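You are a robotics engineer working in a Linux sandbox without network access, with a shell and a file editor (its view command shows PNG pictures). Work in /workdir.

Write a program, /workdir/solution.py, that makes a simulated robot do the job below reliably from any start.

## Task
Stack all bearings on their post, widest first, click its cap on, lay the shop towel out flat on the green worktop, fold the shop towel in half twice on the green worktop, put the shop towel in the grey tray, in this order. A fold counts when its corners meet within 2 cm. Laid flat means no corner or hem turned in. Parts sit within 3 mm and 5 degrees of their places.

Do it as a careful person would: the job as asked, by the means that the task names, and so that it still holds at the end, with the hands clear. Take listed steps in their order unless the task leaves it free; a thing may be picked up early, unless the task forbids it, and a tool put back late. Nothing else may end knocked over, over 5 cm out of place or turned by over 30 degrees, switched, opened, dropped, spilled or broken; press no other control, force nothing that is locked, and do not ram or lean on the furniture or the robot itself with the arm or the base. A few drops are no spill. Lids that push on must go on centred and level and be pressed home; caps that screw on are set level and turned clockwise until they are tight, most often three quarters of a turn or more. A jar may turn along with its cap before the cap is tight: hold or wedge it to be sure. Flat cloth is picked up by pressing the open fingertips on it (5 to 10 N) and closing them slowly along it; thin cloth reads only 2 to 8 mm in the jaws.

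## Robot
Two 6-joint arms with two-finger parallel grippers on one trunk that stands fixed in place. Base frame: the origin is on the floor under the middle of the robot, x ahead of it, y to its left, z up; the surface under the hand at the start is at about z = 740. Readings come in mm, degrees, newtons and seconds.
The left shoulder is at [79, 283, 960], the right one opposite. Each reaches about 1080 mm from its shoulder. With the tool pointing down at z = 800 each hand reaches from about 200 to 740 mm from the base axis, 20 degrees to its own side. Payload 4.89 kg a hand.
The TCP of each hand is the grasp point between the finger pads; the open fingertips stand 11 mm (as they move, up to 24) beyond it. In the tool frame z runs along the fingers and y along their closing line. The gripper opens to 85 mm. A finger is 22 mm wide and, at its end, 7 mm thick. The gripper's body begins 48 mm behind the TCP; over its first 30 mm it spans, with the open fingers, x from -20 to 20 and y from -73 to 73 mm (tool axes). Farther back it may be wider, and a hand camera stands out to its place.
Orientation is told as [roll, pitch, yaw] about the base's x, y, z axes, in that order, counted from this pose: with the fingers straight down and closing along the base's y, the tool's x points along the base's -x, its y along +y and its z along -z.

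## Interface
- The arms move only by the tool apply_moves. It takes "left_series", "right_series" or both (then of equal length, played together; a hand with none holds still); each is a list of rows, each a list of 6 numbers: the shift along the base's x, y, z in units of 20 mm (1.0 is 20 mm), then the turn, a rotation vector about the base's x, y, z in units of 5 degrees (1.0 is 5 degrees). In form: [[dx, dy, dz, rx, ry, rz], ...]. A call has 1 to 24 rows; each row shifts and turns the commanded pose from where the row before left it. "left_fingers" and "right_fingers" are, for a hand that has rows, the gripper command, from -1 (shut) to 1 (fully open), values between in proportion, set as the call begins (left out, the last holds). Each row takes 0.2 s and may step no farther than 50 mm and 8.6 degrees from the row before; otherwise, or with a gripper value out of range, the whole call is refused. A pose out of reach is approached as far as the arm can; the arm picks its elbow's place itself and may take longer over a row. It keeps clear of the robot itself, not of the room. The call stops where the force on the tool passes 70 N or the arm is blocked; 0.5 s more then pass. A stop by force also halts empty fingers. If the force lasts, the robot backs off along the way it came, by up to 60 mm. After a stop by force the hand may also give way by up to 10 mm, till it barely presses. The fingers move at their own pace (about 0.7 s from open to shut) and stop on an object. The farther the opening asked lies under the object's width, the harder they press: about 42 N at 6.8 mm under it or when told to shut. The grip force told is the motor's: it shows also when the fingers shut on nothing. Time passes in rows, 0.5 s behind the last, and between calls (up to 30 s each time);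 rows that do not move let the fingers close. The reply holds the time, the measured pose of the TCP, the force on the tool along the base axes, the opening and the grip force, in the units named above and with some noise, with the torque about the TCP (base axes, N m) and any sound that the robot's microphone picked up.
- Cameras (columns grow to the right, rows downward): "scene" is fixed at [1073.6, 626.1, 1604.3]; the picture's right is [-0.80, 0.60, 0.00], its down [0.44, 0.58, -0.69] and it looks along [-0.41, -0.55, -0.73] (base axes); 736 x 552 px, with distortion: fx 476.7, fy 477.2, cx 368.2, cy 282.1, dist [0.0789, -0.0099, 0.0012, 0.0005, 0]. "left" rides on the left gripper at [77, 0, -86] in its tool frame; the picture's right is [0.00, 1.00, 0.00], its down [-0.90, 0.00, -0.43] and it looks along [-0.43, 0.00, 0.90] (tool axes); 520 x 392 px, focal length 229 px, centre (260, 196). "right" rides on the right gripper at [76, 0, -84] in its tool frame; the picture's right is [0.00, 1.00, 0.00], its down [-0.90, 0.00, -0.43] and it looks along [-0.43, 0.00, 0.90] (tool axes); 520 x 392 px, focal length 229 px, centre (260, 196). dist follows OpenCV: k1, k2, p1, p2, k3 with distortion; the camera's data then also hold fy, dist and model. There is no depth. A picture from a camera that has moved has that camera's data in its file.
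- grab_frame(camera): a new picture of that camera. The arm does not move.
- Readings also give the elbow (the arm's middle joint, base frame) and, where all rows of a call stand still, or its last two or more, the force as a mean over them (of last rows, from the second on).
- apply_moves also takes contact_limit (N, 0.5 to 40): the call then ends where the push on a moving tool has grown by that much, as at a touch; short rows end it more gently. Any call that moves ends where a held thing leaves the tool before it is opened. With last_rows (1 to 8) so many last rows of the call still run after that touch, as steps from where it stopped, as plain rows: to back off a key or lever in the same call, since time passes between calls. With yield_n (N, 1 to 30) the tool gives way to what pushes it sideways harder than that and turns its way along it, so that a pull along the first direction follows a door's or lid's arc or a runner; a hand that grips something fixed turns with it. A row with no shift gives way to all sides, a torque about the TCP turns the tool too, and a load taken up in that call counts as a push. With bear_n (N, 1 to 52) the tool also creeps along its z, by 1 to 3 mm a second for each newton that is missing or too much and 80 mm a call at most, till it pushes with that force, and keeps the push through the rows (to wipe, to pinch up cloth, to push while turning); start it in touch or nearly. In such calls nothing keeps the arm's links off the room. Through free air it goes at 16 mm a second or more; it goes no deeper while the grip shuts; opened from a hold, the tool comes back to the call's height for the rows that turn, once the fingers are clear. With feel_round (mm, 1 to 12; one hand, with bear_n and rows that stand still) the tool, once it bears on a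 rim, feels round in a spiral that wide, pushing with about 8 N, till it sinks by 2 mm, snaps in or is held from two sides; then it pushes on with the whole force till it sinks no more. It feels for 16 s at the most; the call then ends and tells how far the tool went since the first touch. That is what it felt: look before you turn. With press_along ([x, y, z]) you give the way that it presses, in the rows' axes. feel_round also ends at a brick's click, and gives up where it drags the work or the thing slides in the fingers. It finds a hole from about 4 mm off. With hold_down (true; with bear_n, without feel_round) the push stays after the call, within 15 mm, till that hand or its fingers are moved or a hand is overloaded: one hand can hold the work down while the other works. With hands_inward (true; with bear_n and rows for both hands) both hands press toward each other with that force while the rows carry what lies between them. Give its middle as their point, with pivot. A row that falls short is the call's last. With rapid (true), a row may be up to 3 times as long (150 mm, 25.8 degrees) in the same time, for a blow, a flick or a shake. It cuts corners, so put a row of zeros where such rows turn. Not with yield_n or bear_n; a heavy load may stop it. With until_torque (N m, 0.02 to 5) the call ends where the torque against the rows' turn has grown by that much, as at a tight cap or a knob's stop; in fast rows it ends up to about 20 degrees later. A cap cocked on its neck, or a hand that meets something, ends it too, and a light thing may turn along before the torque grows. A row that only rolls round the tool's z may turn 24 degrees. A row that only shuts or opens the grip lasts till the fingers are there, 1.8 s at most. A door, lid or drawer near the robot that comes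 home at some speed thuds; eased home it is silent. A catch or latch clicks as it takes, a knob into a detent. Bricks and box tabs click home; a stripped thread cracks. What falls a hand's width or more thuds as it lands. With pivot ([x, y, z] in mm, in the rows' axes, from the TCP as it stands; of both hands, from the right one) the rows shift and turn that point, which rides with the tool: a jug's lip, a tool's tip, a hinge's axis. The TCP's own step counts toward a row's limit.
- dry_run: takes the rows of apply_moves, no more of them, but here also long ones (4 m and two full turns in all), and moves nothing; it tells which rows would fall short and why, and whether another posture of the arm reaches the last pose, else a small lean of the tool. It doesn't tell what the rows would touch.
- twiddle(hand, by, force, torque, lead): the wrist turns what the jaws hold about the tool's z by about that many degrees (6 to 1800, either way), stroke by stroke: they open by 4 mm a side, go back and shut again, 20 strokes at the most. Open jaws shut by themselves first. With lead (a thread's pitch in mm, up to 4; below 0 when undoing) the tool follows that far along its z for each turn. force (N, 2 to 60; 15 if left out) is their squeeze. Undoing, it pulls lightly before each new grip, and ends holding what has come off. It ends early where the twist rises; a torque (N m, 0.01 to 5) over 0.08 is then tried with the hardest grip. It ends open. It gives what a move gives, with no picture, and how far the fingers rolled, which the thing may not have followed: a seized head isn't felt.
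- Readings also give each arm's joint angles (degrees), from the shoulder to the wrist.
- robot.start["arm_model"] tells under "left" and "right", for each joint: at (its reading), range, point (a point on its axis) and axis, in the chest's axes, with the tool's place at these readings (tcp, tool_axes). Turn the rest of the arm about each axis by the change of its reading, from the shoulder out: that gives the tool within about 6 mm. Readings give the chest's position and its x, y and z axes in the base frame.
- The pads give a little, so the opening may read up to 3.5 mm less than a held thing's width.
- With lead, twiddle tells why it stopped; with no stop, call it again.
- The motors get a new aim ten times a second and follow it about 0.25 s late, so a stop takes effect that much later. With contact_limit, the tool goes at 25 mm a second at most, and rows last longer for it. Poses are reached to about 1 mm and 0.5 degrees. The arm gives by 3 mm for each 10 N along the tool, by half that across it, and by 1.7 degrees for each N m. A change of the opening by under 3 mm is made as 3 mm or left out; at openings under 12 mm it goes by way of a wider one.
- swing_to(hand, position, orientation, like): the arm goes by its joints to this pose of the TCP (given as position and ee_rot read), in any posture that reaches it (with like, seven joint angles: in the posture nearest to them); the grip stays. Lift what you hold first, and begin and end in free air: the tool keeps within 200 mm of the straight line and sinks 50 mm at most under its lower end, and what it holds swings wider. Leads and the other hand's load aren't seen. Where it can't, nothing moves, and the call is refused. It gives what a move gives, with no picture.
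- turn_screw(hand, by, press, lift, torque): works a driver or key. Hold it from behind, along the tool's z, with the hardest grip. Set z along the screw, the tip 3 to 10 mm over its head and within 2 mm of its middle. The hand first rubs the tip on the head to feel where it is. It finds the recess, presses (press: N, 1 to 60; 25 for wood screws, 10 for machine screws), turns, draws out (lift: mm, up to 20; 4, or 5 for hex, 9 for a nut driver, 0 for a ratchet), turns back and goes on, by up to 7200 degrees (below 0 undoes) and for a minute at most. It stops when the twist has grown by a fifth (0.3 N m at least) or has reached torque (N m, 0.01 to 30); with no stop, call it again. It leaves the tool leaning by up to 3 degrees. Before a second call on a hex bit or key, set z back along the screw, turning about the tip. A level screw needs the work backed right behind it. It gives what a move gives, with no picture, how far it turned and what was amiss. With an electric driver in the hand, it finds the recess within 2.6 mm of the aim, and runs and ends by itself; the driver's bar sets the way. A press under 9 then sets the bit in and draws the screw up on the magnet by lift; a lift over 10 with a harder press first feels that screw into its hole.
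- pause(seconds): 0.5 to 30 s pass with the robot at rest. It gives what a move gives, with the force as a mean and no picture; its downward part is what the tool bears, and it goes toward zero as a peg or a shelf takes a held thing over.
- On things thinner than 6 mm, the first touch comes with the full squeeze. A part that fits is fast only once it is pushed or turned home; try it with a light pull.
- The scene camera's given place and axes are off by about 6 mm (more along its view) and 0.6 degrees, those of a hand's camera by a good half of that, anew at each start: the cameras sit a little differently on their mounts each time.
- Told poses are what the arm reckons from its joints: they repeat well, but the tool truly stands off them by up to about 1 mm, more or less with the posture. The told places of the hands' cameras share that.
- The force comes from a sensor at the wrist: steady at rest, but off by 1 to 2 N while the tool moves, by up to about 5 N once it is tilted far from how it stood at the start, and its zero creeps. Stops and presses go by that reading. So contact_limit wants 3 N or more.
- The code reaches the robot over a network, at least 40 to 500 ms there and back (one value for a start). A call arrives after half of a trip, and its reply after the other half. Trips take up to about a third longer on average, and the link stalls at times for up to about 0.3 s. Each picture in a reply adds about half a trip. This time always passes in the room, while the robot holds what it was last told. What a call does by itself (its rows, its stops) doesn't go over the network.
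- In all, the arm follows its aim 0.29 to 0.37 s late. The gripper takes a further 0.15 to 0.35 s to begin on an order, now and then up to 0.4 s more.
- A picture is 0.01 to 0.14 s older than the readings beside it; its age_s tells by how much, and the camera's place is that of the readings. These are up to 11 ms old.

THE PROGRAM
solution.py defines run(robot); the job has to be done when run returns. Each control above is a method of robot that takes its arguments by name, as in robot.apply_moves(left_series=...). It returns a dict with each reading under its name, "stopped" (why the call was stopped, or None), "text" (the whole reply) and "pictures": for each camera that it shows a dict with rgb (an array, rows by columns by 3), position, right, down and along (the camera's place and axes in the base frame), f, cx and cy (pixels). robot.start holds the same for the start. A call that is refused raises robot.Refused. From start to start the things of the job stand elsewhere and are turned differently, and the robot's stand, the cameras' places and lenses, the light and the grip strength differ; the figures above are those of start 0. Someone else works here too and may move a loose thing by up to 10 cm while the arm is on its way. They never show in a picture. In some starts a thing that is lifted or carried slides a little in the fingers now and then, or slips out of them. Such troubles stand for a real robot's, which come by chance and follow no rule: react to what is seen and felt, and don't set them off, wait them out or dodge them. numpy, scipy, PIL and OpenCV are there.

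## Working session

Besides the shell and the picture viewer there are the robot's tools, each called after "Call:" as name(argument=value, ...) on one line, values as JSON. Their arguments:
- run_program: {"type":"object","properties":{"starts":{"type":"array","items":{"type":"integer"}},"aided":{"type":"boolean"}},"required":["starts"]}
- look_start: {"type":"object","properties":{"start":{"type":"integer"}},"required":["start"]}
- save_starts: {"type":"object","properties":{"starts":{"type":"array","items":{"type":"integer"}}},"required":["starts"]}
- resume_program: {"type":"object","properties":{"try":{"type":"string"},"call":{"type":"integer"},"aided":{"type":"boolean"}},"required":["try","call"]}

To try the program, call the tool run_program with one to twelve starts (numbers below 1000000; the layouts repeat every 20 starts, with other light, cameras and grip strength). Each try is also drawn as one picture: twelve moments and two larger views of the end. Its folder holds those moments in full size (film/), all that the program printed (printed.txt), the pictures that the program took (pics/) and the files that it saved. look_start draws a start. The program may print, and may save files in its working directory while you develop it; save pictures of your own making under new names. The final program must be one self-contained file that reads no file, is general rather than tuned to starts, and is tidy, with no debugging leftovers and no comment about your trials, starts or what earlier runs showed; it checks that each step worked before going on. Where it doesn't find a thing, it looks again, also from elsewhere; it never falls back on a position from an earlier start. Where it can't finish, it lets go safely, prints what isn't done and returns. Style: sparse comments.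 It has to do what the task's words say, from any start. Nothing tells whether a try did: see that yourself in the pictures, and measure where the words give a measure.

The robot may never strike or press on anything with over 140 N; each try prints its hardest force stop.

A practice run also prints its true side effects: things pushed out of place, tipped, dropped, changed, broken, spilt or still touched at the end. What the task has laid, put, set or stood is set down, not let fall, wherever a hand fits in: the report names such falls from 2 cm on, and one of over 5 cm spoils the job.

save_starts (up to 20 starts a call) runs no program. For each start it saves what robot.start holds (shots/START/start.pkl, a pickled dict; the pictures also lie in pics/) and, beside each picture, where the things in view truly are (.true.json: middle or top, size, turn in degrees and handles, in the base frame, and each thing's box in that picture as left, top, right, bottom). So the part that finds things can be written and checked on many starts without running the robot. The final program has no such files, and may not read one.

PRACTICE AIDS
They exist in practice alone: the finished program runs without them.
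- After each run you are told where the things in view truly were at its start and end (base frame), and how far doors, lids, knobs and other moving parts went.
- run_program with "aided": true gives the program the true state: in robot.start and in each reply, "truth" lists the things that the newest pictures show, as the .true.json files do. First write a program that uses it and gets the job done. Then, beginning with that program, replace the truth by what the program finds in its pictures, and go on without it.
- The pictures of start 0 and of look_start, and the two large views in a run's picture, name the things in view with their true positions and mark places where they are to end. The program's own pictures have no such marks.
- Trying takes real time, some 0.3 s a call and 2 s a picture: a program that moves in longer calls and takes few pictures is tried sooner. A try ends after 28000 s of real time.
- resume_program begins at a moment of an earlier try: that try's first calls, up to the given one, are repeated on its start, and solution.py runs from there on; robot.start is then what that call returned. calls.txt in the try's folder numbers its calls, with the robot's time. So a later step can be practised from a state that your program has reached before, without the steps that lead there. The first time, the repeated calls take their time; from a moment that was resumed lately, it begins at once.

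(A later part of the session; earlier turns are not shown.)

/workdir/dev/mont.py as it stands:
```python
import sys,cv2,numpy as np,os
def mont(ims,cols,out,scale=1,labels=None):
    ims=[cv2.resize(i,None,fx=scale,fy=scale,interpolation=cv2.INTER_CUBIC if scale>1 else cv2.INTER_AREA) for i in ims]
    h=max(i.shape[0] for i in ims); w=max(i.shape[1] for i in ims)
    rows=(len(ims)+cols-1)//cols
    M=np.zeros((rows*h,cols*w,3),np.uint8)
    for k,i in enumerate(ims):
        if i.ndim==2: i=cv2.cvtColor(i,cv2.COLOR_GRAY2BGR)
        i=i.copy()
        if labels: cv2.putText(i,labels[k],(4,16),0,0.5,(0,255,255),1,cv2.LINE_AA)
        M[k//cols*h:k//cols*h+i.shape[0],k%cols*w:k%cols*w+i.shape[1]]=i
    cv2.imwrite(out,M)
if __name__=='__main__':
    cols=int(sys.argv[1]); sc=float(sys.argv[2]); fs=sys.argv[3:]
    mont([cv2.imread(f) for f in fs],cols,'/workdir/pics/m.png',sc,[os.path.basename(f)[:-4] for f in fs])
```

Call:
run_program(starts=[0,3,9,12,16,18], aided=true)

```text
start 0: the program ran to its end; ended at 271 s after 147 calls; force stops 0; side effects: none; picture: runs/013_start0/film.png
truly, at the start (base frame, mm): white-sealed bearing middle [726.0, 240.0, 755.0], turned -90.0 degrees; black-sealed bearing middle [644.0, 118.0, 756.0], turned -90.0 degrees; blue-sealed bearing middle [611.0, 220.0, 756.0], turned -28.0 degrees; red-sealed bearing middle [723.0, 87.0, 755.0], turned 39.0 degrees; green-sealed bearing middle [612.0, 293.0, 752.0], turned -130.0 degrees; orange-sealed bearing middle [736.0, 170.0, 754.0], turned -90.0 degrees; brown-sealed bearing middle [676.0, 180.0, 753.0], turned -90.0 degrees; keeper cap middle [478.0, 225.0, 758.0], turned 77.0 degrees; shop towel middle [712.0, -206.0, 761.0], its own corners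 [[684.0, -205.0, 741.0], [627.0, -290.0, 759.0], [769.0, -255.0, 741.0], [806.0, -76.0, 744.0]], 25% lying open; green worktop top [797.0, -210.0, 740.0], turned -90.0 degrees; grey tray top [603.0, -550.0, 744.0], turned -84.0 degrees; bearing post middle [523.0, 140.0, 804.0], turned -90.0 degrees; bearing board middle [608.0, 180.0, 744.0], turned -90.0 degrees
truly, at the end (base frame, mm): white-sealed bearing middle [726.0, 240.0, 755.0], turned -90.0 degrees; black-sealed bearing middle [644.0, 118.0, 756.0], turned -90.0 degrees; blue-sealed bearing middle [611.0, 220.0, 756.0], turned -28.0 degrees; red-sealed bearing middle [723.0, 87.0, 755.0], turned 39.0 degrees; green-sealed bearing middle [612.0, 293.0, 752.0], turned -130.0 degrees; orange-sealed bearing middle [736.0, 170.0, 754.0], turned -90.0 degrees; brown-sealed bearing middle [676.0, 180.0, 753.0], turned -90.0 degrees; keeper cap middle [478.0, 225.0, 758.0], turned 77.0 degrees; shop towel middle [633.0, -495.0, 763.0], its own corners [[510.0, -660.0, 753.0], [669.0, -345.0, 766.0], [570.0, -364.0, 741.0], [549.0, -655.0, 745.0]], 30% lying open; green worktop top [797.0, -210.0, 740.0], turned -90.0 degrees; grey tray top [603.0, -550.0, 744.0], turned -84.0 degrees; grey tray middle [603.0, -550.0, 757.0], turned -84.0 degrees; blue t-shirt middle [895.0, -573.0, 784.0], its own corners (two of the hem, then the upper outer ends) [[801.0, -580.0, 743.0], [905.0, -554.0, 742.0], [814.0, -698.0, 752.0], [826.0, -513.0, 741.0]], the middle of its top edge [1004.0, -604.0, 744.0], 12% lying open; bearing post middle [523.0, 140.0, 804.0], turned -90.0 degrees

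start 3: the program ran to its end; ended at 186 s after 124 calls; force stops 0; side effects: none; picture: runs/013_start3/film.png
truly, at the start (base frame, mm): white-sealed bearing middle [422.0, 139.0, 755.0], turned -42.0 degrees; black-sealed bearing middle [586.0, 1.0, 756.0], turned -104.0 degrees; blue-sealed bearing middle [593.0, 161.0, 756.0], turned 147.0 degrees; red-sealed bearing middle [698.0, -3.0, 755.0], turned -157.0 degrees; green-sealed bearing middle [510.0, 170.0, 754.0], turned 81.0 degrees; orange-sealed bearing middle [686.0, 70.0, 754.0], turned -90.0 degrees; brown-sealed bearing middle [584.0, 91.0, 753.0], turned -154.0 degrees; keeper cap middle [731.0, 176.0, 749.0], turned -28.0 degrees; shop towel middle [639.0, -328.0, 760.0], its own corners [[608.0, -322.0, 741.0], [528.0, -388.0, 742.0], [689.0, -396.0, 744.0], [767.0, -225.0, 741.0]], 27% lying open; green worktop top [747.0, -310.0, 740.0], turned -90.0 degrees; grey tray top [555.0, -615.0, 744.0], turned -109.0 degrees; bearing board middle [558.0, 80.0, 744.0], turned -90.0 degrees; bearing post middle [473.0, 40.0, 804.0], turned -90.0 degrees
truly, at the end (base frame, mm): white-sealed bearing middle [422.0, 139.0, 755.0], turned -42.0 degrees; black-sealed bearing middle [586.0, 1.0, 756.0], turned -104.0 degrees; blue-sealed bearing middle [593.0, 161.0, 756.0], turned 147.0 degrees; red-sealed bearing middle [698.0, -3.0, 755.0], turned -157.0 degrees; green-sealed bearing middle [510.0, 170.0, 754.0], turned 81.0 degrees; orange-sealed bearing middle [686.0, 70.0, 754.0], turned -90.0 degrees; brown-sealed bearing middle [584.0, 91.0, 753.0], turned -154.0 degrees; keeper cap middle [731.0, 176.0, 749.0], turned -28.0 degrees; shop towel middle [626.0,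 -238.0, 741.0], its own corners [[424.0, -45.0, 741.0], [819.0, -40.0, 746.0], [827.0, -427.0, 741.0], [444.0, -433.0, 758.0]], 99% lying open; green worktop top [747.0, -310.0, 740.0], turned -90.0 degrees; grey tray top [555.0, -615.0, 744.0], turned -109.0 degrees; new copper coil middle [708.0, 560.0, 759.0], turned -90.0 degrees

start 9: the program ran to its end; ended at 205 s after 111 calls; force stops 0; side effects: none; picture: runs/013_start9/film.png
truly, at the start (base frame, mm): white-sealed bearing middle [576.0, 240.0, 755.0], turned -90.0 degrees; black-sealed bearing middle [462.0, 104.0, 756.0], turned 154.0 degrees; blue-sealed bearing middle [495.0, 292.0, 754.0], turned -112.0 degrees; red-sealed bearing middle [563.0, 77.0, 755.0], turned 36.0 degrees; green-sealed bearing middle [291.0, 186.0, 752.0], turned -65.0 degrees; orange-sealed bearing middle [586.0, 170.0, 754.0], turned -90.0 degrees; brown-sealed bearing middle [487.0, 189.0, 753.0], turned 47.0 degrees; keeper cap middle [622.0, 295.0, 753.0], turned 85.0 degrees; shop towel middle [564.0, -126.0, 759.0], its own corners [[536.0, -137.0, 741.0], [503.0, -233.0, 741.0], [659.0, -168.0, 757.0], [611.0, 42.0, 741.0]], 29% lying open; green worktop top [647.0, -210.0, 740.0], turned -90.0 degrees; grey tray top [474.0, -513.0, 744.0], turned -90.0 degrees; bearing board middle [458.0, 180.0, 744.0], turned -90.0 degrees; bearing post middle [373.0, 140.0, 804.0], turned -90.0 degrees; new copper coil middle [608.0, 660.0, 759.0], turned -90.0 degrees
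truly, at the end (base frame, mm): white-sealed bearing middle [576.0, 240.0, 755.0], turned -90.0 degrees; black-sealed bearing middle [462.0, 104.0, 756.0], turned 154.0 degrees; blue-sealed bearing middle [495.0, 292.0, 754.0], turned -112.0 degrees; red-sealed bearing middle [563.0, 77.0, 755.0], turned 36.0 degrees; green-sealed bearing middle [291.0, 186.0, 752.0], turned -65.0 degrees; orange-sealed bearing middle [586.0, 170.0, 754.0], turned -90.0 degrees; brown-sealed bearing middle [487.0, 189.0, 753.0], turned 47.0 degrees; keeper cap middle [622.0, 295.0, 753.0], turned 85.0 degrees; shop towel middle [627.0, -150.0, 741.0], its own corners [[427.0, -345.0, 747.0], [436.0, 46.0, 748.0], [819.0, 39.0, 756.0], [809.0, -335.0, 755.0]], 98% lying open; green worktop top [647.0, -210.0, 740.0], turned -90.0 degrees; grey tray top [474.0, -513.0, 744.0], turned -90.0 degrees; new copper coil middle [608.0, 660.0, 759.0], turned -90.0 degrees; bearing board middle [458.0, 180.0, 744.0], turned -90.0 degrees; bearing post middle [373.0, 140.0, 804.0], turned -90.0 degrees; wing nut middle [668.0, 797.0, 867.0], turned -90.0 degrees

start 12: the program ran to its end; ended at 235 s after 115 calls; force stops 0; side effects: none; picture: runs/013_start12/film.png
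truly, at the start (base frame, mm): white-sealed bearing middle [599.0, 308.0, 755.0], turned -46.0 degrees; black-sealed bearing middle [494.0, 134.0, 756.0], turned -11.0 degrees; blue-sealed bearing middle [504.0, 318.0, 756.0], turned -111.0 degrees; red-sealed bearing middle [580.0, 158.0, 755.0], turned -90.0 degrees; green-sealed bearing middle [363.0, 267.0, 754.0], turned 28.0 degrees; orange-sealed bearing middle [586.0, 220.0, 754.0], turned -90.0 degrees; brown-sealed bearing middle [526.0, 230.0, 753.0], turned -90.0 degrees; keeper cap middle [282.0, 240.0, 752.0], turned 91.0 degrees; shop towel middle [492.0, -133.0, 760.0], its own corners [[463.0, -139.0, 741.0], [420.0, -234.0, 742.0], [568.0, -192.0, 741.0], [549.0, 1.0, 742.0]], 24% lying open; green worktop top [647.0, -160.0, 740.0], turned -90.0 degrees; grey tray top [457.0, -462.0, 744.0], turned -60.0 degrees; bearing board middle [458.0, 230.0, 744.0], turned -90.0 degrees; bearing post middle [373.0, 190.0, 804.0], turned -90.0 degrees; new copper coil middle [608.0, 710.0, 759.0], turned -90.0 degrees
truly, at the end (base frame, mm): white-sealed bearing middle [599.0, 308.0, 755.0], turned -46.0 degrees; black-sealed bearing middle [494.0, 134.0, 756.0], turned -11.0 degrees; blue-sealed bearing middle [504.0, 318.0, 756.0], turned -111.0 degrees; red-sealed bearing middle [580.0, 158.0, 755.0], turned -90.0 degrees; green-sealed bearing middle [363.0, 267.0, 754.0], turned 28.0 degrees; orange-sealed bearing middle [586.0, 220.0, 754.0], turned -90.0 degrees; brown-sealed bearing middle [526.0, 230.0, 753.0], turned -90.0 degrees; keeper cap middle [282.0, 240.0, 752.0], turned 91.0 degrees; shop towel middle [659.0, -108.0, 743.0], its own corners [[472.0, -275.0, 741.0], [466.0, 84.0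, 741.0], [797.0, 85.0, 743.0], [809.0, -256.0, 742.0]], 87% lying open; green worktop top [647.0, -160.0, 740.0], turned -90.0 degrees; grey tray top [457.0, -462.0, 744.0], turned -60.0 degrees; bearing board middle [458.0, 230.0, 744.0], turned -90.0 degrees; bearing post middle [373.0, 190.0, 804.0], turned -90.0 degrees; new copper coil middle [608.0, 710.0, 759.0], turned -90.0 degrees

start 16: the program ran to its end; ended at 230 s after 145 calls; force stops 0; side effects: none; picture: runs/013_start16/film.png
truly, at the start (base frame, mm): white-sealed bearing middle [622.0, 348.0, 755.0], turned -20.0 degrees; black-sealed bearing middle [574.0, 215.0, 756.0], turned -18.0 degrees; blue-sealed bearing middle [527.0, 352.0, 756.0], turned -138.0 degrees; red-sealed bearing middle [684.0, 196.0, 755.0], turned 12.0 degrees; green-sealed bearing middle [392.0, 306.0, 752.0], turned -8.0 degrees; orange-sealed bearing middle [686.0, 270.0, 754.0], turned -90.0 degrees; brown-sealed bearing middle [626.0, 280.0, 753.0], turned -90.0 degrees; keeper cap middle [416.0, 356.0, 758.0], turned 14.0 degrees; shop towel middle [653.0, -65.0, 761.0], its own corners [[623.0, -74.0, 741.0], [595.0, -176.0, 745.0], [728.0, -124.0, 741.0], [730.0, 77.0, 741.0]], 24% lying open; green worktop top [747.0, -110.0, 740.0], turned -90.0 degrees; grey tray top [588.0, -474.0, 744.0], turned -89.0 degrees; bearing post middle [473.0, 240.0, 804.0], turned -90.0 degrees; bearing board middle [558.0, 280.0, 744.0], turned -90.0 degrees
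truly, at the end (base frame, mm): white-sealed bearing middle [622.0, 348.0, 755.0], turned -20.0 degrees; black-sealed bearing middle [574.0, 215.0, 756.0], turned -18.0 degrees; blue-sealed bearing middle [527.0, 352.0, 756.0], turned -138.0 degrees; red-sealed bearing middle [684.0, 196.0, 755.0], turned 12.0 degrees; green-sealed bearing middle [392.0, 306.0, 752.0], turned -8.0 degrees; orange-sealed bearing middle [686.0, 270.0, 754.0], turned -90.0 degrees; brown-sealed bearing middle [626.0, 280.0, 753.0], turned -90.0 degrees; keeper cap middle [416.0, 356.0, 758.0], turned 14.0 degrees; shop towel middle [590.0, -494.0, 757.0], its own corners [[487.0, -576.0, 745.0], [489.0, -579.0, 748.0], [533.0, -530.0, 745.0], [515.0, -582.0, 745.0]], 21% lying open; green worktop top [747.0, -110.0, 740.0], turned -90.0 degrees; grey tray top [588.0, -474.0, 744.0], turned -89.0 degrees; grey tray middle [588.0, -474.0, 757.0], turned -89.0 degrees; blue t-shirt middle [845.0, -473.0, 784.0], its own corners (two of the hem, then the upper outer ends) [[751.0, -480.0, 743.0], [855.0, -454.0, 742.0], [764.0, -598.0, 752.0], [776.0, -413.0, 741.0]], the middle of its top edge [954.0, -504.0, 744.0], 12% lying open; bearing post middle [473.0, 240.0, 804.0], turned -90.0 degrees; bearing board middle [558.0, 280.0, 744.0], turned -90.0 degrees

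start 18: the program ran to its end; ended at 257 s after 115 calls; force stops 0; side effects: none; picture: runs/013_start18/film.png
truly, at the start (base frame, mm): white-sealed bearing middle [566.0, 263.0, 755.0], turned 170.0 degrees; black-sealed bearing middle [464.0, 87.0, 756.0], turned -26.0 degrees; blue-sealed bearing middle [316.0, 292.0, 754.0], turned 75.0 degrees; red-sealed bearing middle [556.0, 111.0, 755.0], turned -67.0 degrees; green-sealed bearing middle [244.0, 284.0, 752.0], turned -154.0 degrees; orange-sealed bearing middle [536.0, 170.0, 754.0], turned -90.0 degrees; brown-sealed bearing middle [434.0, 174.0, 753.0], turned -69.0 degrees; keeper cap middle [377.0, 61.0, 749.0], turned 2.0 degrees; shop towel middle [496.0, -235.0, 761.0], its own corners [[473.0, -200.0, 741.0], [391.0, -275.0, 743.0], [514.0, -350.0, 750.0], [615.0, -136.0, 741.0]], 25% lying open; green worktop top [597.0, -210.0, 740.0], turned -90.0 degrees; red scrap tray middle [678.0, 630.0, 757.0], turned -90.0 degrees; new copper coil middle [558.0, 660.0, 759.0], turned -90.0 degrees
truly, at the end (base frame, mm): white-sealed bearing middle [566.0, 263.0, 755.0], turned 170.0 degrees; black-sealed bearing middle [464.0, 87.0, 756.0], turned -26.0 degrees; blue-sealed bearing middle [316.0, 292.0, 754.0], turned 75.0 degrees; red-sealed bearing middle [556.0, 111.0, 755.0], turned -67.0 degrees; green-sealed bearing middle [244.0, 284.0, 752.0], turned -154.0 degrees; orange-sealed bearing middle [536.0, 170.0, 754.0], turned -90.0 degrees; brown-sealed bearing middle [434.0, 174.0, 753.0], turned -69.0 degrees; keeper cap middle [377.0, 61.0, 749.0], turned 2.0 degrees; shop towel middle [634.0, -128.0, 743.0], its own corners [[826.0, -310.0, 753.0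], [434.0, -315.0, 741.0], [481.0, 62.0, 741.0], [812.0, -9.0, 741.0]], 88% lying open; green worktop top [597.0, -210.0, 740.0], turned -90.0 degrees; grey tray top [400.0, -506.0, 744.0], turned -80.0 degrees; new copper coil middle [558.0, 660.0, 759.0], turned -90.0 degrees; red scrap tray middle [678.0, 630.0, 757.0], turned -90.0 degrees; bearing board middle [408.0, 180.0, 744.0], turned -90.0 degrees; bearing post middle [323.0, 140.0, 804.0], turned -90.0 degrees
```

```bash
cd /workdir; for s in 0 3 9 12 16 18; do echo == $s; grep VARIANT runs/013_start$s/log.txt; grep -c "^spread" runs/013_start$s/log.txt;  awk '/FLAT/{f=1} f' runs/013_start$s/log.txt | grep -vE " mv |^survey|TRUE mid|TRUE in tray" | awk '/target/{n++; if(n%6!=5&&n%6!=0)next} 1' | cut -c1-170; done
```

```text
== 0
VARIANT 30 16
2
FLAT True
   TRUE before [[831, -331, 751], [445, -346, 741], [438, 47, 746], [823, 46, 756]] 1.0 756.0
   mover left [826.   59.7] [2.9 0.4] 4.67
   mover right [ 832.8 -337. ] [-0.6  0.6] 1.83
   TRUE pinched [[821, -321, 766], [457, -337, 741], [459, 54, 746], [820, 40, 770]] 0.97 770.0
   tips [814.2  44.9 749.5] [ 817.9 -322.3  747.8] 1.5 1.5 [ 0.  -9.5 -0.2]
   target left [455.2  51.5] [-0.   0.4] tips [472.8  34.1 757.2] [ 0.9 -1.8 -0.2]
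   target right [ 443.  -340.7] [ 0.  -1.4] tips [ 460.5 -320.9  757.6] [-0.5 -1.6 -1.5]
   TRUE survey [[436, -337, 741], [454, -338, 741], [459, 54, 741], [446, 47, 741]] 0.5 767.0
GAPS fold1 [ 15.  18. 384. 385. 392. 392.] 0.5
   TRUE survey [[823, -205, 741], [825, -189, 741], [433, -160, 743], [440, -175, 741]] 0.49 762.0
GAPS turned [ 16.  17. 384. 385. 393. 393.] 0.49
   TRUE before [[823, -205, 741], [825, -189, 741], [433, -160, 743], [440, -175, 741]] 0.49 762.0
   mover left [833.6  -3. ] [ 1.6 -5.7] 0.0
   mover right [ 827.6 -204.6] [-0.1 -0.4] 7.03
   TRUE pinched [[813, -186, 750], [833, -181, 741], [441, -160, 743], [448, -174, 741]] 0.49 769.0
   tips [820.3 -24.4 749.2] [ 811.8 -185.1  749.7] 3.0 1.9 [ -1.  -19.4  -0.3]
   target left [444.7  17.7] [-0.1 -0.6] tips [460.7  -0.6 759.1] [ -0.8 -11.9  -0.2]
   target right [ 432.8 -174.3] [-0.1 -0.9] tips [ 450.8 -157.8  759.2] [ 1.1  8.4 -1.2]
   TRUE survey [[403, -173, 748], [607, -43, 753], [439, -160, 741], [444, -175, 741]] 0.27 769.0
GAPS fold2 [ 16.  39.  42. 205. 210. 242.] 0.27
   TRUE stack [[403, -173, 748], [607, -43, 753], [439, -160, 741], [444, -175, 741]] 0.27 769.0
   tip [ 402.  -172.8] [ 400.1 -174.5]
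   TRUE pinched [[426, -152, 754], [584, -57, 754], [427, -172, 744], [435, -179, 764]] 0.26 775.0
   tips [ 426.6 -151.4  750.1] 3.3
   TRUE carry [[523, -67, 1048], [585, -48, 797], [447, -177, 743], [530, -93, 1058]] 0.14 1062.0
   tips [ 523.7  -65.7 1045.1] 3.3
   TRUE tray [[510, -660, 753], [669, -345, 766], [570, -364, 741], [549, -655, 745]] 0.3 804.0
GAPS tray [ 40. 104. 292. 302. 333. 353.] 0.3
1798195593.13
== 3
VARIANT 35 12
4
FLAT True
   dry: right hand would fall short: row 11 (row 11: joint 6 at its end (1 is at the shoulder); short by 33.0 mm and 5.0 degrees; another posture of the arm reaches the l
no fold 1
== 9
VARIANT 35 12
5
FLAT False
   dry: right hand would fall short: row 11 (row 11: the arm would meet the robot's body; short by 5.0 mm and 1.0 degrees; no clear posture reaches the last pose from her
no fold 1
== 12
VARIANT 35 12
5
FLAT False
== 16
VARIANT 20 20
2
FLAT True
   TRUE before [[828, -235, 741], [436, -247, 744], [428, 149, 741], [818, 147, 757]] 0.99 757.0
   mover left [829.1 157. ] [-1.1  0.4] 6.67
   mover right [ 828.8 -239.5] [3.4 1.2] 4.29
   TRUE pinched [[816, -225, 748], [449, -242, 744], [446, 151, 741], [812, 143, 770]] 0.97 770.0
   tips [813.2 142.4 749.6] [ 816.9 -224.7  749. ] 1.5 2.1 [ 0.  -5.8 -0.4]
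   target left [441.4 151.1] [-0.  -0.6] tips [459.2 133.9 761.3] [-0.2 -0.1  0.3]
   target right [ 447.6 -237.5] [-0.  -1.1] tips [ 464.8 -219.   760.2] [0.7 1.  0. ]
   TRUE survey [[441, -238, 749], [445, -242, 741], [447, 151, 741], [438, 148, 741]] 0.5 757.0
GAPS fold1 [  9.  10. 386. 389. 390. 393.] 0.5
   TRUE survey [[811, -101, 749], [815, -98, 741], [421, -83, 741], [426, -93, 741]] 0.5 758.0
GAPS turned [  9.  11. 385. 389. 390. 394.] 0.5
   TRUE before [[811, -101, 749], [815, -98, 741], [421, -83, 741], [426, -93, 741]] 0.5 758.0
   mover left [825.5  95.4] [-0.9 -4.6] 0.0
   mover right [ 818.5 -104.8] [2. 1.] 5.7
   TRUE pinched [[803, -88, 770], [806, -84, 754], [431, -82, 741], [436, -93, 741]] 0.49 770.0
   tips [809.7  75.7 749.9] [805.5 -83.8 749.5] 2.9 2.9 [ -1.  -20.1  -0.7]
   target left [427.3  99.2] [0.  0.4] tips [444.5  82.  762.9] [ 0.3 -0.4  0.1]
   target right [428.1 -90.2] [-0.   0.1] tips [446.9 -74.1 762.8] [0.5 1.3 0.4]
   TRUE survey [[415, -95, 741], [428, -82, 746], [430, -83, 741], [435, -94, 741]] 0.26 767.0
GAPS fold2 [ 5. 12. 15. 19. 19. 20.] 0.26
   TRUE stack [[415, -95, 741], [428, -82, 746], [430, -83, 741], [435, -94, 741]] 0.26 767.0
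   tip [414.6 -93.4] [412.  -96.2]
   TRUE pinched [[437, -72, 750], [436, -72, 759], [440, -76, 749], [451, -88, 754]] 0.25 778.0
   tips [436.5 -69.5 750.2] 4.0
   TRUE carry [[527, 20, 1046], [526, 21, 1055], [444, -107, 768], [541, 5, 1050]] 0.13 1074.0
   tips [ 526.7   23.  1045.3] 4.0
   TRUE tray [[487, -576, 745], [489, -579, 748], [533, -530, 745], [515, -582, 745]] 0.21 797.0
GAPS tray [ 5. 26. 29. 55. 65. 66.] 0.21
1798195482.61
== 18
VARIANT 30 16
5
FLAT False
```

```bash
cd /workdir; for s in 9 12 18; do echo == $s; grep -E "^survey|^spread|taut|TRUE survey|dry:|hands meet" runs/013_start$s/log.txt | sed -E 's/\[\(array.*//; s/would fall short//' | cut -c1-130 | uniq -c | cut -c5- | head -32; done; python dev/mont.py 8 0.3 $(for s in 9 12 18; do ls runs/013_start$s/cloth_*.jpg | head -8; n=$(ls runs/013_start$s/cloth_*.jpg | wc -l); for i in $(seq $n 7); do echo runs/013_start$s/cloth_00.jpg; done; done)
```

```text
== 9
  1    TRUE survey [[536, -137, 741], [503, -233, 741], [659, -168, 757], [611, 42, 741]] 0.29 799.0
  1 survey 13.3 0.28 [122. 264. 197. 220.] [ 0.  18.3 24.7 10.5] 
  1 spread 
  1    taut 300.7 ['left', 'right']
  1    TRUE survey [[428, -2, 742], [466, -377, 741], [803, -330, 741], [809, 25, 741]] 0.95 764.0
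  1 survey 51.5 0.94 [384. 398. 387. 370.] [ 4.1  2.8 21.  12.8] 
  1 spread 
  1    taut 351.23 ['left', 'right']
  1    TRUE survey [[825, 50, 741], [435, 24, 741], [457, -367, 741], [839, -332, 741]] 0.99 754.0
  1 survey 85.3 0.97 [391. 400. 399. 394.] [ 1.9  2.4  7.2 19.4] 
  1    TRUE survey [[730, -89, 741], [495, -2, 741], [636, -222, 741], [644, 17, 776]] 0.29 813.0
  1 survey 98.4 0.3 [ 76. 207. 283. 308.] [ 0.   6.9  9.  50.6] 
  1 spread 
  1    taut 250.5 ['left', 'right']
  1    TRUE survey [[467, -57, 744], [807, -5, 758], [802, -288, 756], [431, -231, 746]] 0.73 769.0
  1 survey 134.0 0.73 [285. 391. 307. 396.] [7.1 3.6 3.3 9. ] 
  1 spread 
  1    taut 256.4 ['left', 'right']
  1    TRUE survey [[814, -90, 741], [481, 43, 741], [433, -276, 741], [823, -287, 745]] 0.77 765.0
  1 survey 166.3 0.77 [322. 392. 289. 402.] [7.8 4.2 0.  5.9] 
  1 spread 
  1    taut 347.87 ['left', 'right']
  1    TRUE survey [[427, -345, 747], [436, 46, 748], [819, 39, 756], [809, -335, 755]] 0.98 756.0
  1 survey 204.2 0.97 [400. 393. 392. 398.] [ 3.   5.4  2.3 15.7] 
  1    dry: right hand : row 11 (row 11: the arm would meet the robot's body; short by 5.0 mm and 1.0 degrees; no clear posture reache
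== 12
  1    TRUE survey [[463, -139, 741], [420, -234, 742], [568, -192, 741], [549, 1, 742]] 0.24 810.0
  1 survey 14.3 0.24 [168. 219. 193. 202.] [ 4.1 24.  17.3 18.4] 
  1 spread 
  1    taut 379.4 ['left', 'right']
  1    TRUE survey [[548, -141, 744], [769, -290, 761], [812, -208, 748], [803, 126, 741]] 0.57 780.0
  1 survey 55.3 0.57 [366. 297. 361. 309.] [ 2.8 15.3  inf 14.8] 
  1 spread 
  1    taut 311.81 ['left', 'right']
  1    TRUE survey [[822, -253, 745], [431, -234, 741], [459, 143, 772], [796, 94, 747]] 0.96 775.0
  1 survey 91.1 0.98 [373. 358. 399. 393.] [0.9 0.  5.7 4.3] 
  1 spread 
  1    taut 350.89 ['left', 'right']
  1    TRUE survey [[827, -276, 741], [812, 103, 753], [431, 112, 741], [477, -230, 741]] 0.99 753.0
  1 survey 134.5 0.97 [389. 396. 398. 395.] [35.   3.3 11.6  5.2] 
  1    TRUE survey [[827, -276, 741], [820, 110, 753], [431, 112, 741], [477, -231, 741]] 0.99 753.0
  1 survey 160.9 0.97 [389. 396. 398. 394.] [33.5  3.6  5.1  4.5] 
  1 spread 
  1    taut 307.4 ['left', 'right']
  1    TRUE survey [[462, -288, 789], [433, 79, 741], [771, 85, 743], [797, -240, 742]] 0.88 789.0
  1 survey 199.8 0.88 [377. 364. 389. 367.] [ 2.6  6.   2.7 30.4] 
  1 spread 
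  1    taut 297.3 ['left', 'right']
  1    TRUE survey [[472, -275, 741], [466, 84, 741], [797, 85, 743], [809, -256, 742]] 0.87 769.0
  1 survey 234.7 0.85 [361. 363. 390. 354.] [ 0.   5.9  2.9 23.1] 
== 18
  1    TRUE survey [[473, -200, 741], [391, -275, 743], [514, -350, 750], [615, -136, 741]] 0.25 815.0
  1 survey 17.6 0.25 [ 94. 226. 193. 184.] [0.  0.  7.  6.8] 
  1 spread 
  1    taut 302.6 ['left', 'right']
  1    TRUE survey [[436, -38, 741], [490, -302, 743], [800, -331, 749], [811, 20, 741]] 0.8 777.0
  1 survey 59.0 0.8 [322. 395. 336. 342.] [ 1.1  4.1 12.8  7.6] 
  1 spread 
  1    taut 341.93 ['left', 'right']
  1    TRUE survey [[822, -328, 751], [478, -284, 741], [452, 67, 768], [813, 38, 761]] 0.97 768.0
  1 survey 102.4 0.97 [405. 398. 400. 395.] [29.4  9.  25.1  5.2] 
  1    TRUE survey [[653, -306, 760], [390, -309, 741], [467, -126, 741], [738, -40, 763]] 0.45 784.0
  1 survey 126.9 0.45 [432. 268. 428. 269.] [32.4  inf 40.5  inf] []
  1 spread 
  1    taut 312.5 ['left', 'right']
  1    TRUE survey [[512, -209, 741], [783, -288, 742], [717, -47, 764], [620, 41, 755]] 0.6 791.0
  1 survey 170.4 0.6 [331. 338. 340. 346.] [ 5.9  0.9  inf 17.7] 
  1 spread 
  1    taut 297.0 ['left', 'right']
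  1    TRUE survey [[824, -305, 750], [457, -278, 741], [481, -10, 741], [810, -3, 741]] 0.79 768.0
  1 survey 214.8 0.79 [295. 385. 330. 391.] [17.1  3.8  0.   4.9] 
  1 spread 
  1    taut 300.9 ['left', 'right']
  1    TRUE survey [[826, -310, 753], [434, -315, 741], [481, 62, 741], [812, -9, 741]] 0.88 770.0
  1 survey 256.1 0.87 [383. 398. 346. 393.] [ 2.8 33.   1.7  3.1] 
```

View /workdir/pics/m.png

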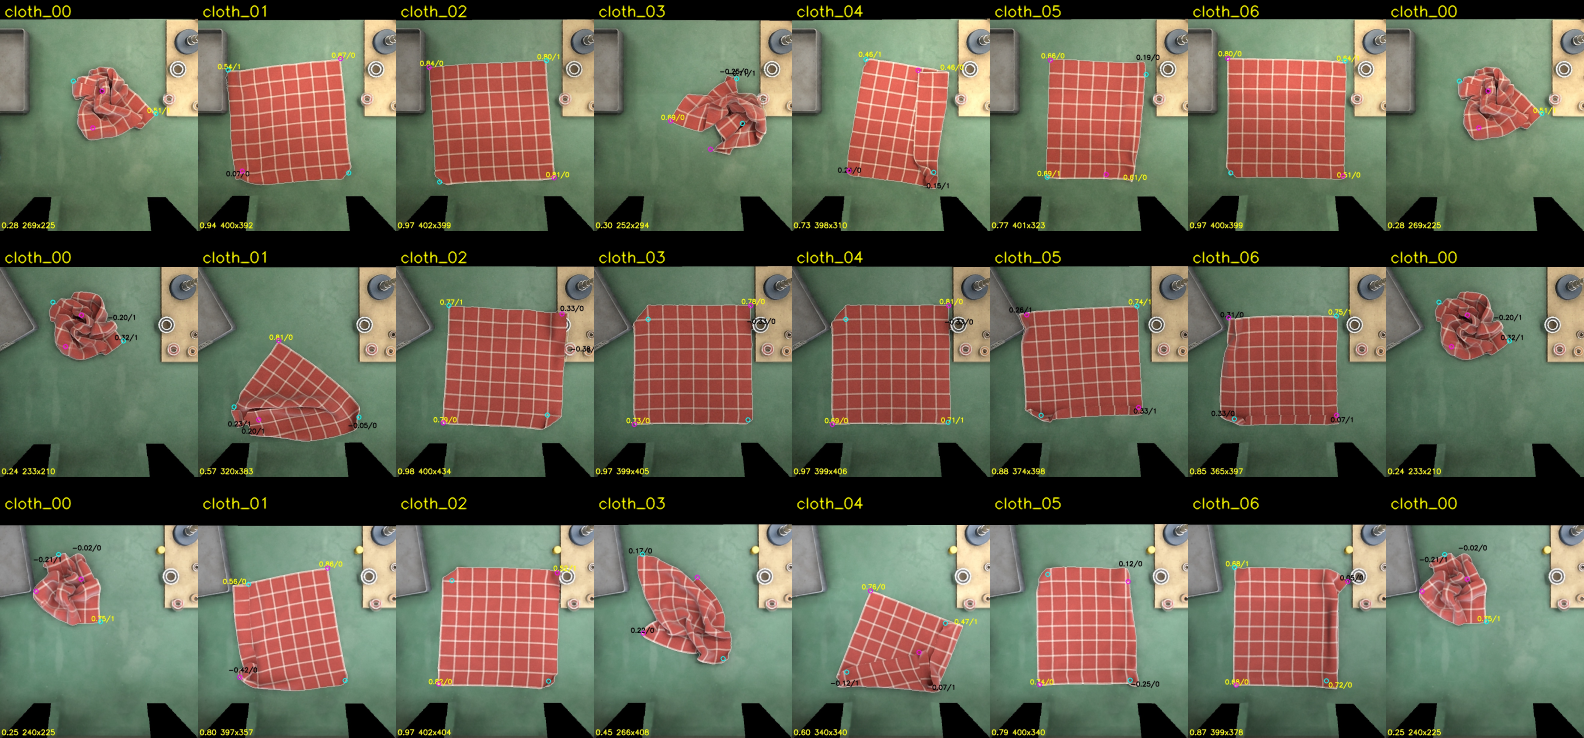

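```bash
cd /workdir; awk '/^survey 85.3/{f=1} /^survey 98.4/{f=0} f' runs/013_start9/log.txt | cut -c1-250; echo; awk '/^survey 102.4/{f=1} /^survey 126.9/{f=0} f' runs/013_start18/log.txt | cut -c1-250; for s in 9 12 18; do grep -E "^spread" runs/013_start$s/log.txt | sed 's/array//g; s/np.float64//g' | cut -c1-200; done; awk '/^survey 98.4/{f=1} /^survey 134/{f=0} f' runs/013_start9/log.txt | cut -c1-200 | sed -n 2,14p
```

```text
survey 85.3 0.97 [391. 400. 399. 394.] [ 1.9  2.4  7.2 19.4] [(array([ 457., -368.]), np.float64(0.84), 0), (array([828.,  52.]), np.float64(0.81), 0), (array([435.,  23.]), np.float64(0.8), 1)]
      mv 88.7 10 {'l': 0, 'r': 0}  |r [ 804.1 -305.2  897.8   -0.1   -0.2   47.9] F[ 0.   0.1 -0.1] o0.0/18 |l [ 640.6 -159.3  891.8    0.1    0.   -41.8] F[-0.5 -0.4 -0.2] o0.0/17 
      mv 90.4 5   |r [ 805.2 -304.3  768.5   -0.1   -0.2   47.9] F[0.1 0.  0.6] o0.0/17 |l [ 641.7 -157.1  765.     0.    -0.2  -41.7] F[ 0.9 -0.6  1.3] o0.0/17 
      mv 92.5 7   |r [ 858.7 -353.8  768.5    0.2   -0.1   48.5] F[-2.6  1.5  0.2] o0.0/17 
      mv 94.0 4   |r [ 860.3 -353.9  897.1    0.1    0.4   48.1] F[-2.2  1.8 -0.1] o0.0/18 |l [ 640.7 -158.7  892.4   -0.1    0.1  -42.3] F[ 2.4 -2.2 -0.3] o0.0/17 
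      mv 96.8 10 {'l': 85, 'r': 85}  |l [ 429.7  470.4 1050.2   -0.2    0.    -0.1] F[ 0.1 -0.5 -0.2] o85.2/0 |r [ 551.9 -147.7 1090.5   -0.4    7.5   -0.5] F[ 0.   0.2 -0.6] o85.2/0 
      mv 98.4 3   |r [ 760.  -146.7 1071.4    0.1    5.5    0.1] F[-0.1  0.3 -0.2] o85.2/0 
   TRUE survey [[730, -89, 741], [495, -2, 741], [636, -222, 741], [644, 17, 776]] 0.29 813.0

survey 102.4 0.97 [405. 398. 400. 395.] [29.4  9.  25.1  5.2] [(array([ 828., -332.]), np.float64(0.82), 0), (array([450.,  84.]), np.float64(0.52), 1)]
      mv 106.5 10 {'l': 0, 'r': 0}  |r [ 478.8 -272.7  898.9   -0.1   -0.2  -46. ] F[ 0.2 -0.4  0.6] o0.0/31 |l [ 634.1 -125.1  892.5    0.3   -0.1   43.9] F[0.  1.2 0.6] o0.0/30 
      mv 108.7 5   |r [ 478.9 -271.2  767.9   -0.1    0.   -45.9] F[ 0.1 -0.4 -0.3] o0.0/30 |l [ 635.4 -124.6  764.8   -0.3    0.1   44.4] F[-0.5  0.8  3. ] o0.0/31 
      mv 111.0 7   |r [ 427.  -321.7  767.7    0.5   -0.1  -46. ] F[ 6.6  5.6 -0.2] o0.0/30 
      mv 112.8 4   |r [ 425.4 -322.7  898.8    0.2    0.   -45.6] F[ 6.3  5.9 -0.8] o0.0/31 |l [ 633.8 -125.1  891.4    0.     0.    44.1] F[-6.8 -4.4 -1. ] o0.0/31 
      mv 115.7 6 {'l': 0, 'r': 0}  |l [798.8  26.1 898.5  -0.2  -0.5 -46.8] F[-0.5  0.6  0.1] o0.0/31 |r [ 633.1 -126.7  892.8   -0.6    0.3   43. ] F[-0.4 -0.4  0.3] o0.0/31 
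      mv 117.6 5   |l [795.5  24.5 768.    0.3  -0.1 -47.1] F[0.2 0.9 1.1] o0.0/31 |r [ 635.1 -124.6  765.6   -0.2   -0.2   42.9] F[-0.5 -1.   6.2] o0.0/30 
      mv 120.0 7   |l [850.3  75.3 768.3  -0.3   0.1 -47.1] F[ 0.   0.2 -0.2] o0.0/30 
      mv 121.8 4   |l [849.9  74.8 897.5   0.3  -0.1 -47.1] F[-0.5  0.6  0.1] o0.0/31 |r [ 634.5 -124.7  890.7    0.3   -0.3   42.9] F[-0.2  0.  -0.3] o0.0/30 
      mv 124.8 9 {'l': 85, 'r': 85}  |l [ 429.3  469.4 1049.7   -0.2   -0.1    0.1] F[0.1 0.2 0.7] o85.3/0 |r [ 551.1 -140.5 1089.7   -0.1    8.3    0.2] F[ 0.  -0.2 -0.8] o85.3/0 
      mv 126.9 3   |r [ 760.5 -139.8 1070.3    0.1    5.3    0. ] F[ 0.  -0.5  0. ] o85.3/0 
   TRUE survey [[653, -306, 760], [390, -309, 741], [467, -126, 741], [738, -40, 763]] 0.45 784.0
spread [(([613.,  24.]), 1, (0.73)), (([ 676., -175.]), None, 0.1)] {'left': (-17.359520730447144), 'right': (-17.359520730447144)} False
spread [(([445., -14.]), 0, 1.0), (([808.,  -5.]), 1, 0.6)] {'left': (-91.53508480650379), 'right': (-91.53508480650379)} False
spread [(([510., -23.]), None, 0.15), (([ 631., -206.]), 0, (0.99))] {'left': 47.727755149909115, 'right': -33.35300721809858} True
spread [(([483.,  32.]), 0, (0.66)), (([ 444., -217.]), 1, (0.66))] {'left': 90.48312166626971, 'right': -70.8102536278081} True
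spread [(([ 446., -264.]), 0, (0.94)), (([ 812., -276.]), 1, (0.99))] {'left': -2.7239473236356275, 'right': -175.3209461535917} True
spread [(([549., -24.]), None, 0.16), (([ 454., -224.]), None, 0.08)] {'left': 25.540061268121065, 'right': 25.540061268121065} True
spread [(([773., 106.]), None, 0.09), (([ 568., -139.]), 0, 1.0)] {'left': 103.31797828449334, 'right': -65.55326829070373} True
spread [(([ 447., -221.]), 1, 1.0), (([ 812., -241.]), 0, 1.0)] {'left': 0.8925791876995675, 'right': -175.5149324617448} True
spread [(([446.,  97.]), 1, 0.7), (([ 464., -236.]), 0, 0.7)] {'left': 91.26418591585121, 'right': -88.12282594987119} True
spread [(([779.,  80.]), 1, 0.6), (([ 798., -213.]), 0, 0.6)] {'left': (-3.7075556843431627), 'right': (-3.7075556843431627)} False
spread [(([ 605., -151.]), 1, 1.0), (([ 529., -337.]), None, 0.09)] {'left': (22.219833477911266), 'right': (22.219833477911266)} False
spread [(([805.,   2.]), 1, 0.6), (([451., -49.]), 0, 1.0)] {'left': 192.76687311658128, 'right': -6.682377744801329} True
spread [(([597., -58.]), None, 0.03), (([ 414., -308.]), None, 0.17)] {'left': 120.41133522655576, 'right': 36.17073363721653} True
spread [(([636.,  84.]), 1, (0.67)), (([ 529., -200.]), 0, 1.0)] {'left': 109.0034103570191, 'right': -68.71762174187262} True
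spread [(([812.,   8.]), 1, 0.6), (([ 814., -295.]), 0, 1.0)] {'left': (-0.3731454419274769), 'right': (-0.3731454419274769)} False
spread [(array([510., -23.]), None, 0.15), (array([ 631., -206.]), 0, np.float64(0.99))] {'left': 47.727755149909115, 'right': -33.35300721809858} True
      mv 101.4 8 {'l': 54, 'r': 44}  |l [510.3 -23.6 893.    0.1   0.1 -96.9] F[ 0.2 -1.1 -0.2] o54.0/0 |r [ 630.8 -206.6  893.     0.7   -0.3   20.2] F[ 0.4 -0.1  0.3] o43.9/0 
      mv 103.1 5 {'l': 54, 'r': 44}  |l [510.5 -22.7 766.7   0.9   0.  -97.5] F[ 0.4 -0.3  1.9] o54.3/1 |r [ 629.9 -205.3  767.1    0.7    0.1   20.1] F[-0.2  0.3  1. ] o43.9/0 
      mv 105.0 6  {'bear_n': 8} |l [511.1 -22.5 762.1   1.3   0.1 -97.4] F[0.4 0.1 4.3] o54.9/1 |r [ 630.5 -205.3  762.8    1.     0.    20.2] F[-1.4 -0.1  5.7] o44.5/1 
      mv 111.1 3 {'l': 0, 'r': 0} {'bear_n': 8} |l [511.6 -23.2 767.4   1.2  -0.2 -97.5] F[ 1.4 -0.1  8.2] o6.4/9 |r [ 630.6 -204.3  765.5    0.9   -0.1   20.1] F[-0.7  2.1  7.8] o2.0/21 
      mv 112.2 2 {'l': 0, 'r': 0}  |l [509.4 -22.4 774.3   0.2   0.  -97. ] F[ 0.5 -0.9 -0.2] o4.0/4 |r [ 630.4 -207.8  774.9    0.4    0.4   20.1] F[-0.2  0.1  0.1] o2.0/20 
      mv 116.2 16   |l [ 471.8  -37.6 1183.7    0.     0.2  -49.6] F[ 0.7  0.  -0.2] o4.0/4 |r [ 471.7 -256.1 1183.7    0.    -0.2  -13.4] F[ 0.3 -0.1  0.3] o2.0/21 
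      mv 118.1 29  {'contact_limit': 3.5} |l [ 472.1  -17.8 1184.4   -0.1    0.1  -49.7] F[ 0.1 -2.  -0.2] o4.0/5 |r [ 472.1 -276.3 1184.     0.1   -0.2  -13.5] F[0.1 1.9 0.3] o2.0/20 stopped in row 5
   taut 250.5 ['left', 'right']
      mv 120.2 7   |l [ 352.8  -21.4 1183.5    0.     0.   -49.2] F[ 1.1 -0.3 -0.9] o4.0/5 |r [ 353.1 -272.9 1184.1    0.    -0.2  -13.4] F[0.3 0.5 0.1] o2.0/21 
      mv 125.7 25   |l [791.9 -22.4 778.3   0.   -0.1 -49.7] F[-0.3 -0.5  1. ] o4.0/5 |r [ 791.6 -272.1  778.2   -0.1    0.   -13.4] F[-0.1  0.2  0.5] o2.0/20 
      mv 126.6 25   |l [798.  -21.6 778.2   0.   -0.2 -49.7] F[ 0.  -0.3  0.4] o4.0/5 |r [ 798.3 -272.3  778.4   -0.1    0.1  -13.4] F[-0.2  0.2  0.5] o2.0/21 
      mv 128.2 1 {'l': 32, 'r': 32}  |l [798.2 -21.6 777.9   0.   -0.1 -49.7] F[ 0.1 -0.2 -0.1] o32.0/0 |r [ 798.4 -272.3  778.3   -0.1    0.   -13.4] F[-0.3  0.3  0.3] o32.0/0 
```

```bash
cd /workdir; python dev/mont.py 5 0.5 $(ls runs/013_start0/cloth_*.jpg | tail -4) runs/013_start0/hang_00.jpg $(ls runs/013_start16/cloth_*.jpg | tail -4) runs/013_start16/hang_00.jpg
```

```text
(no output)
```

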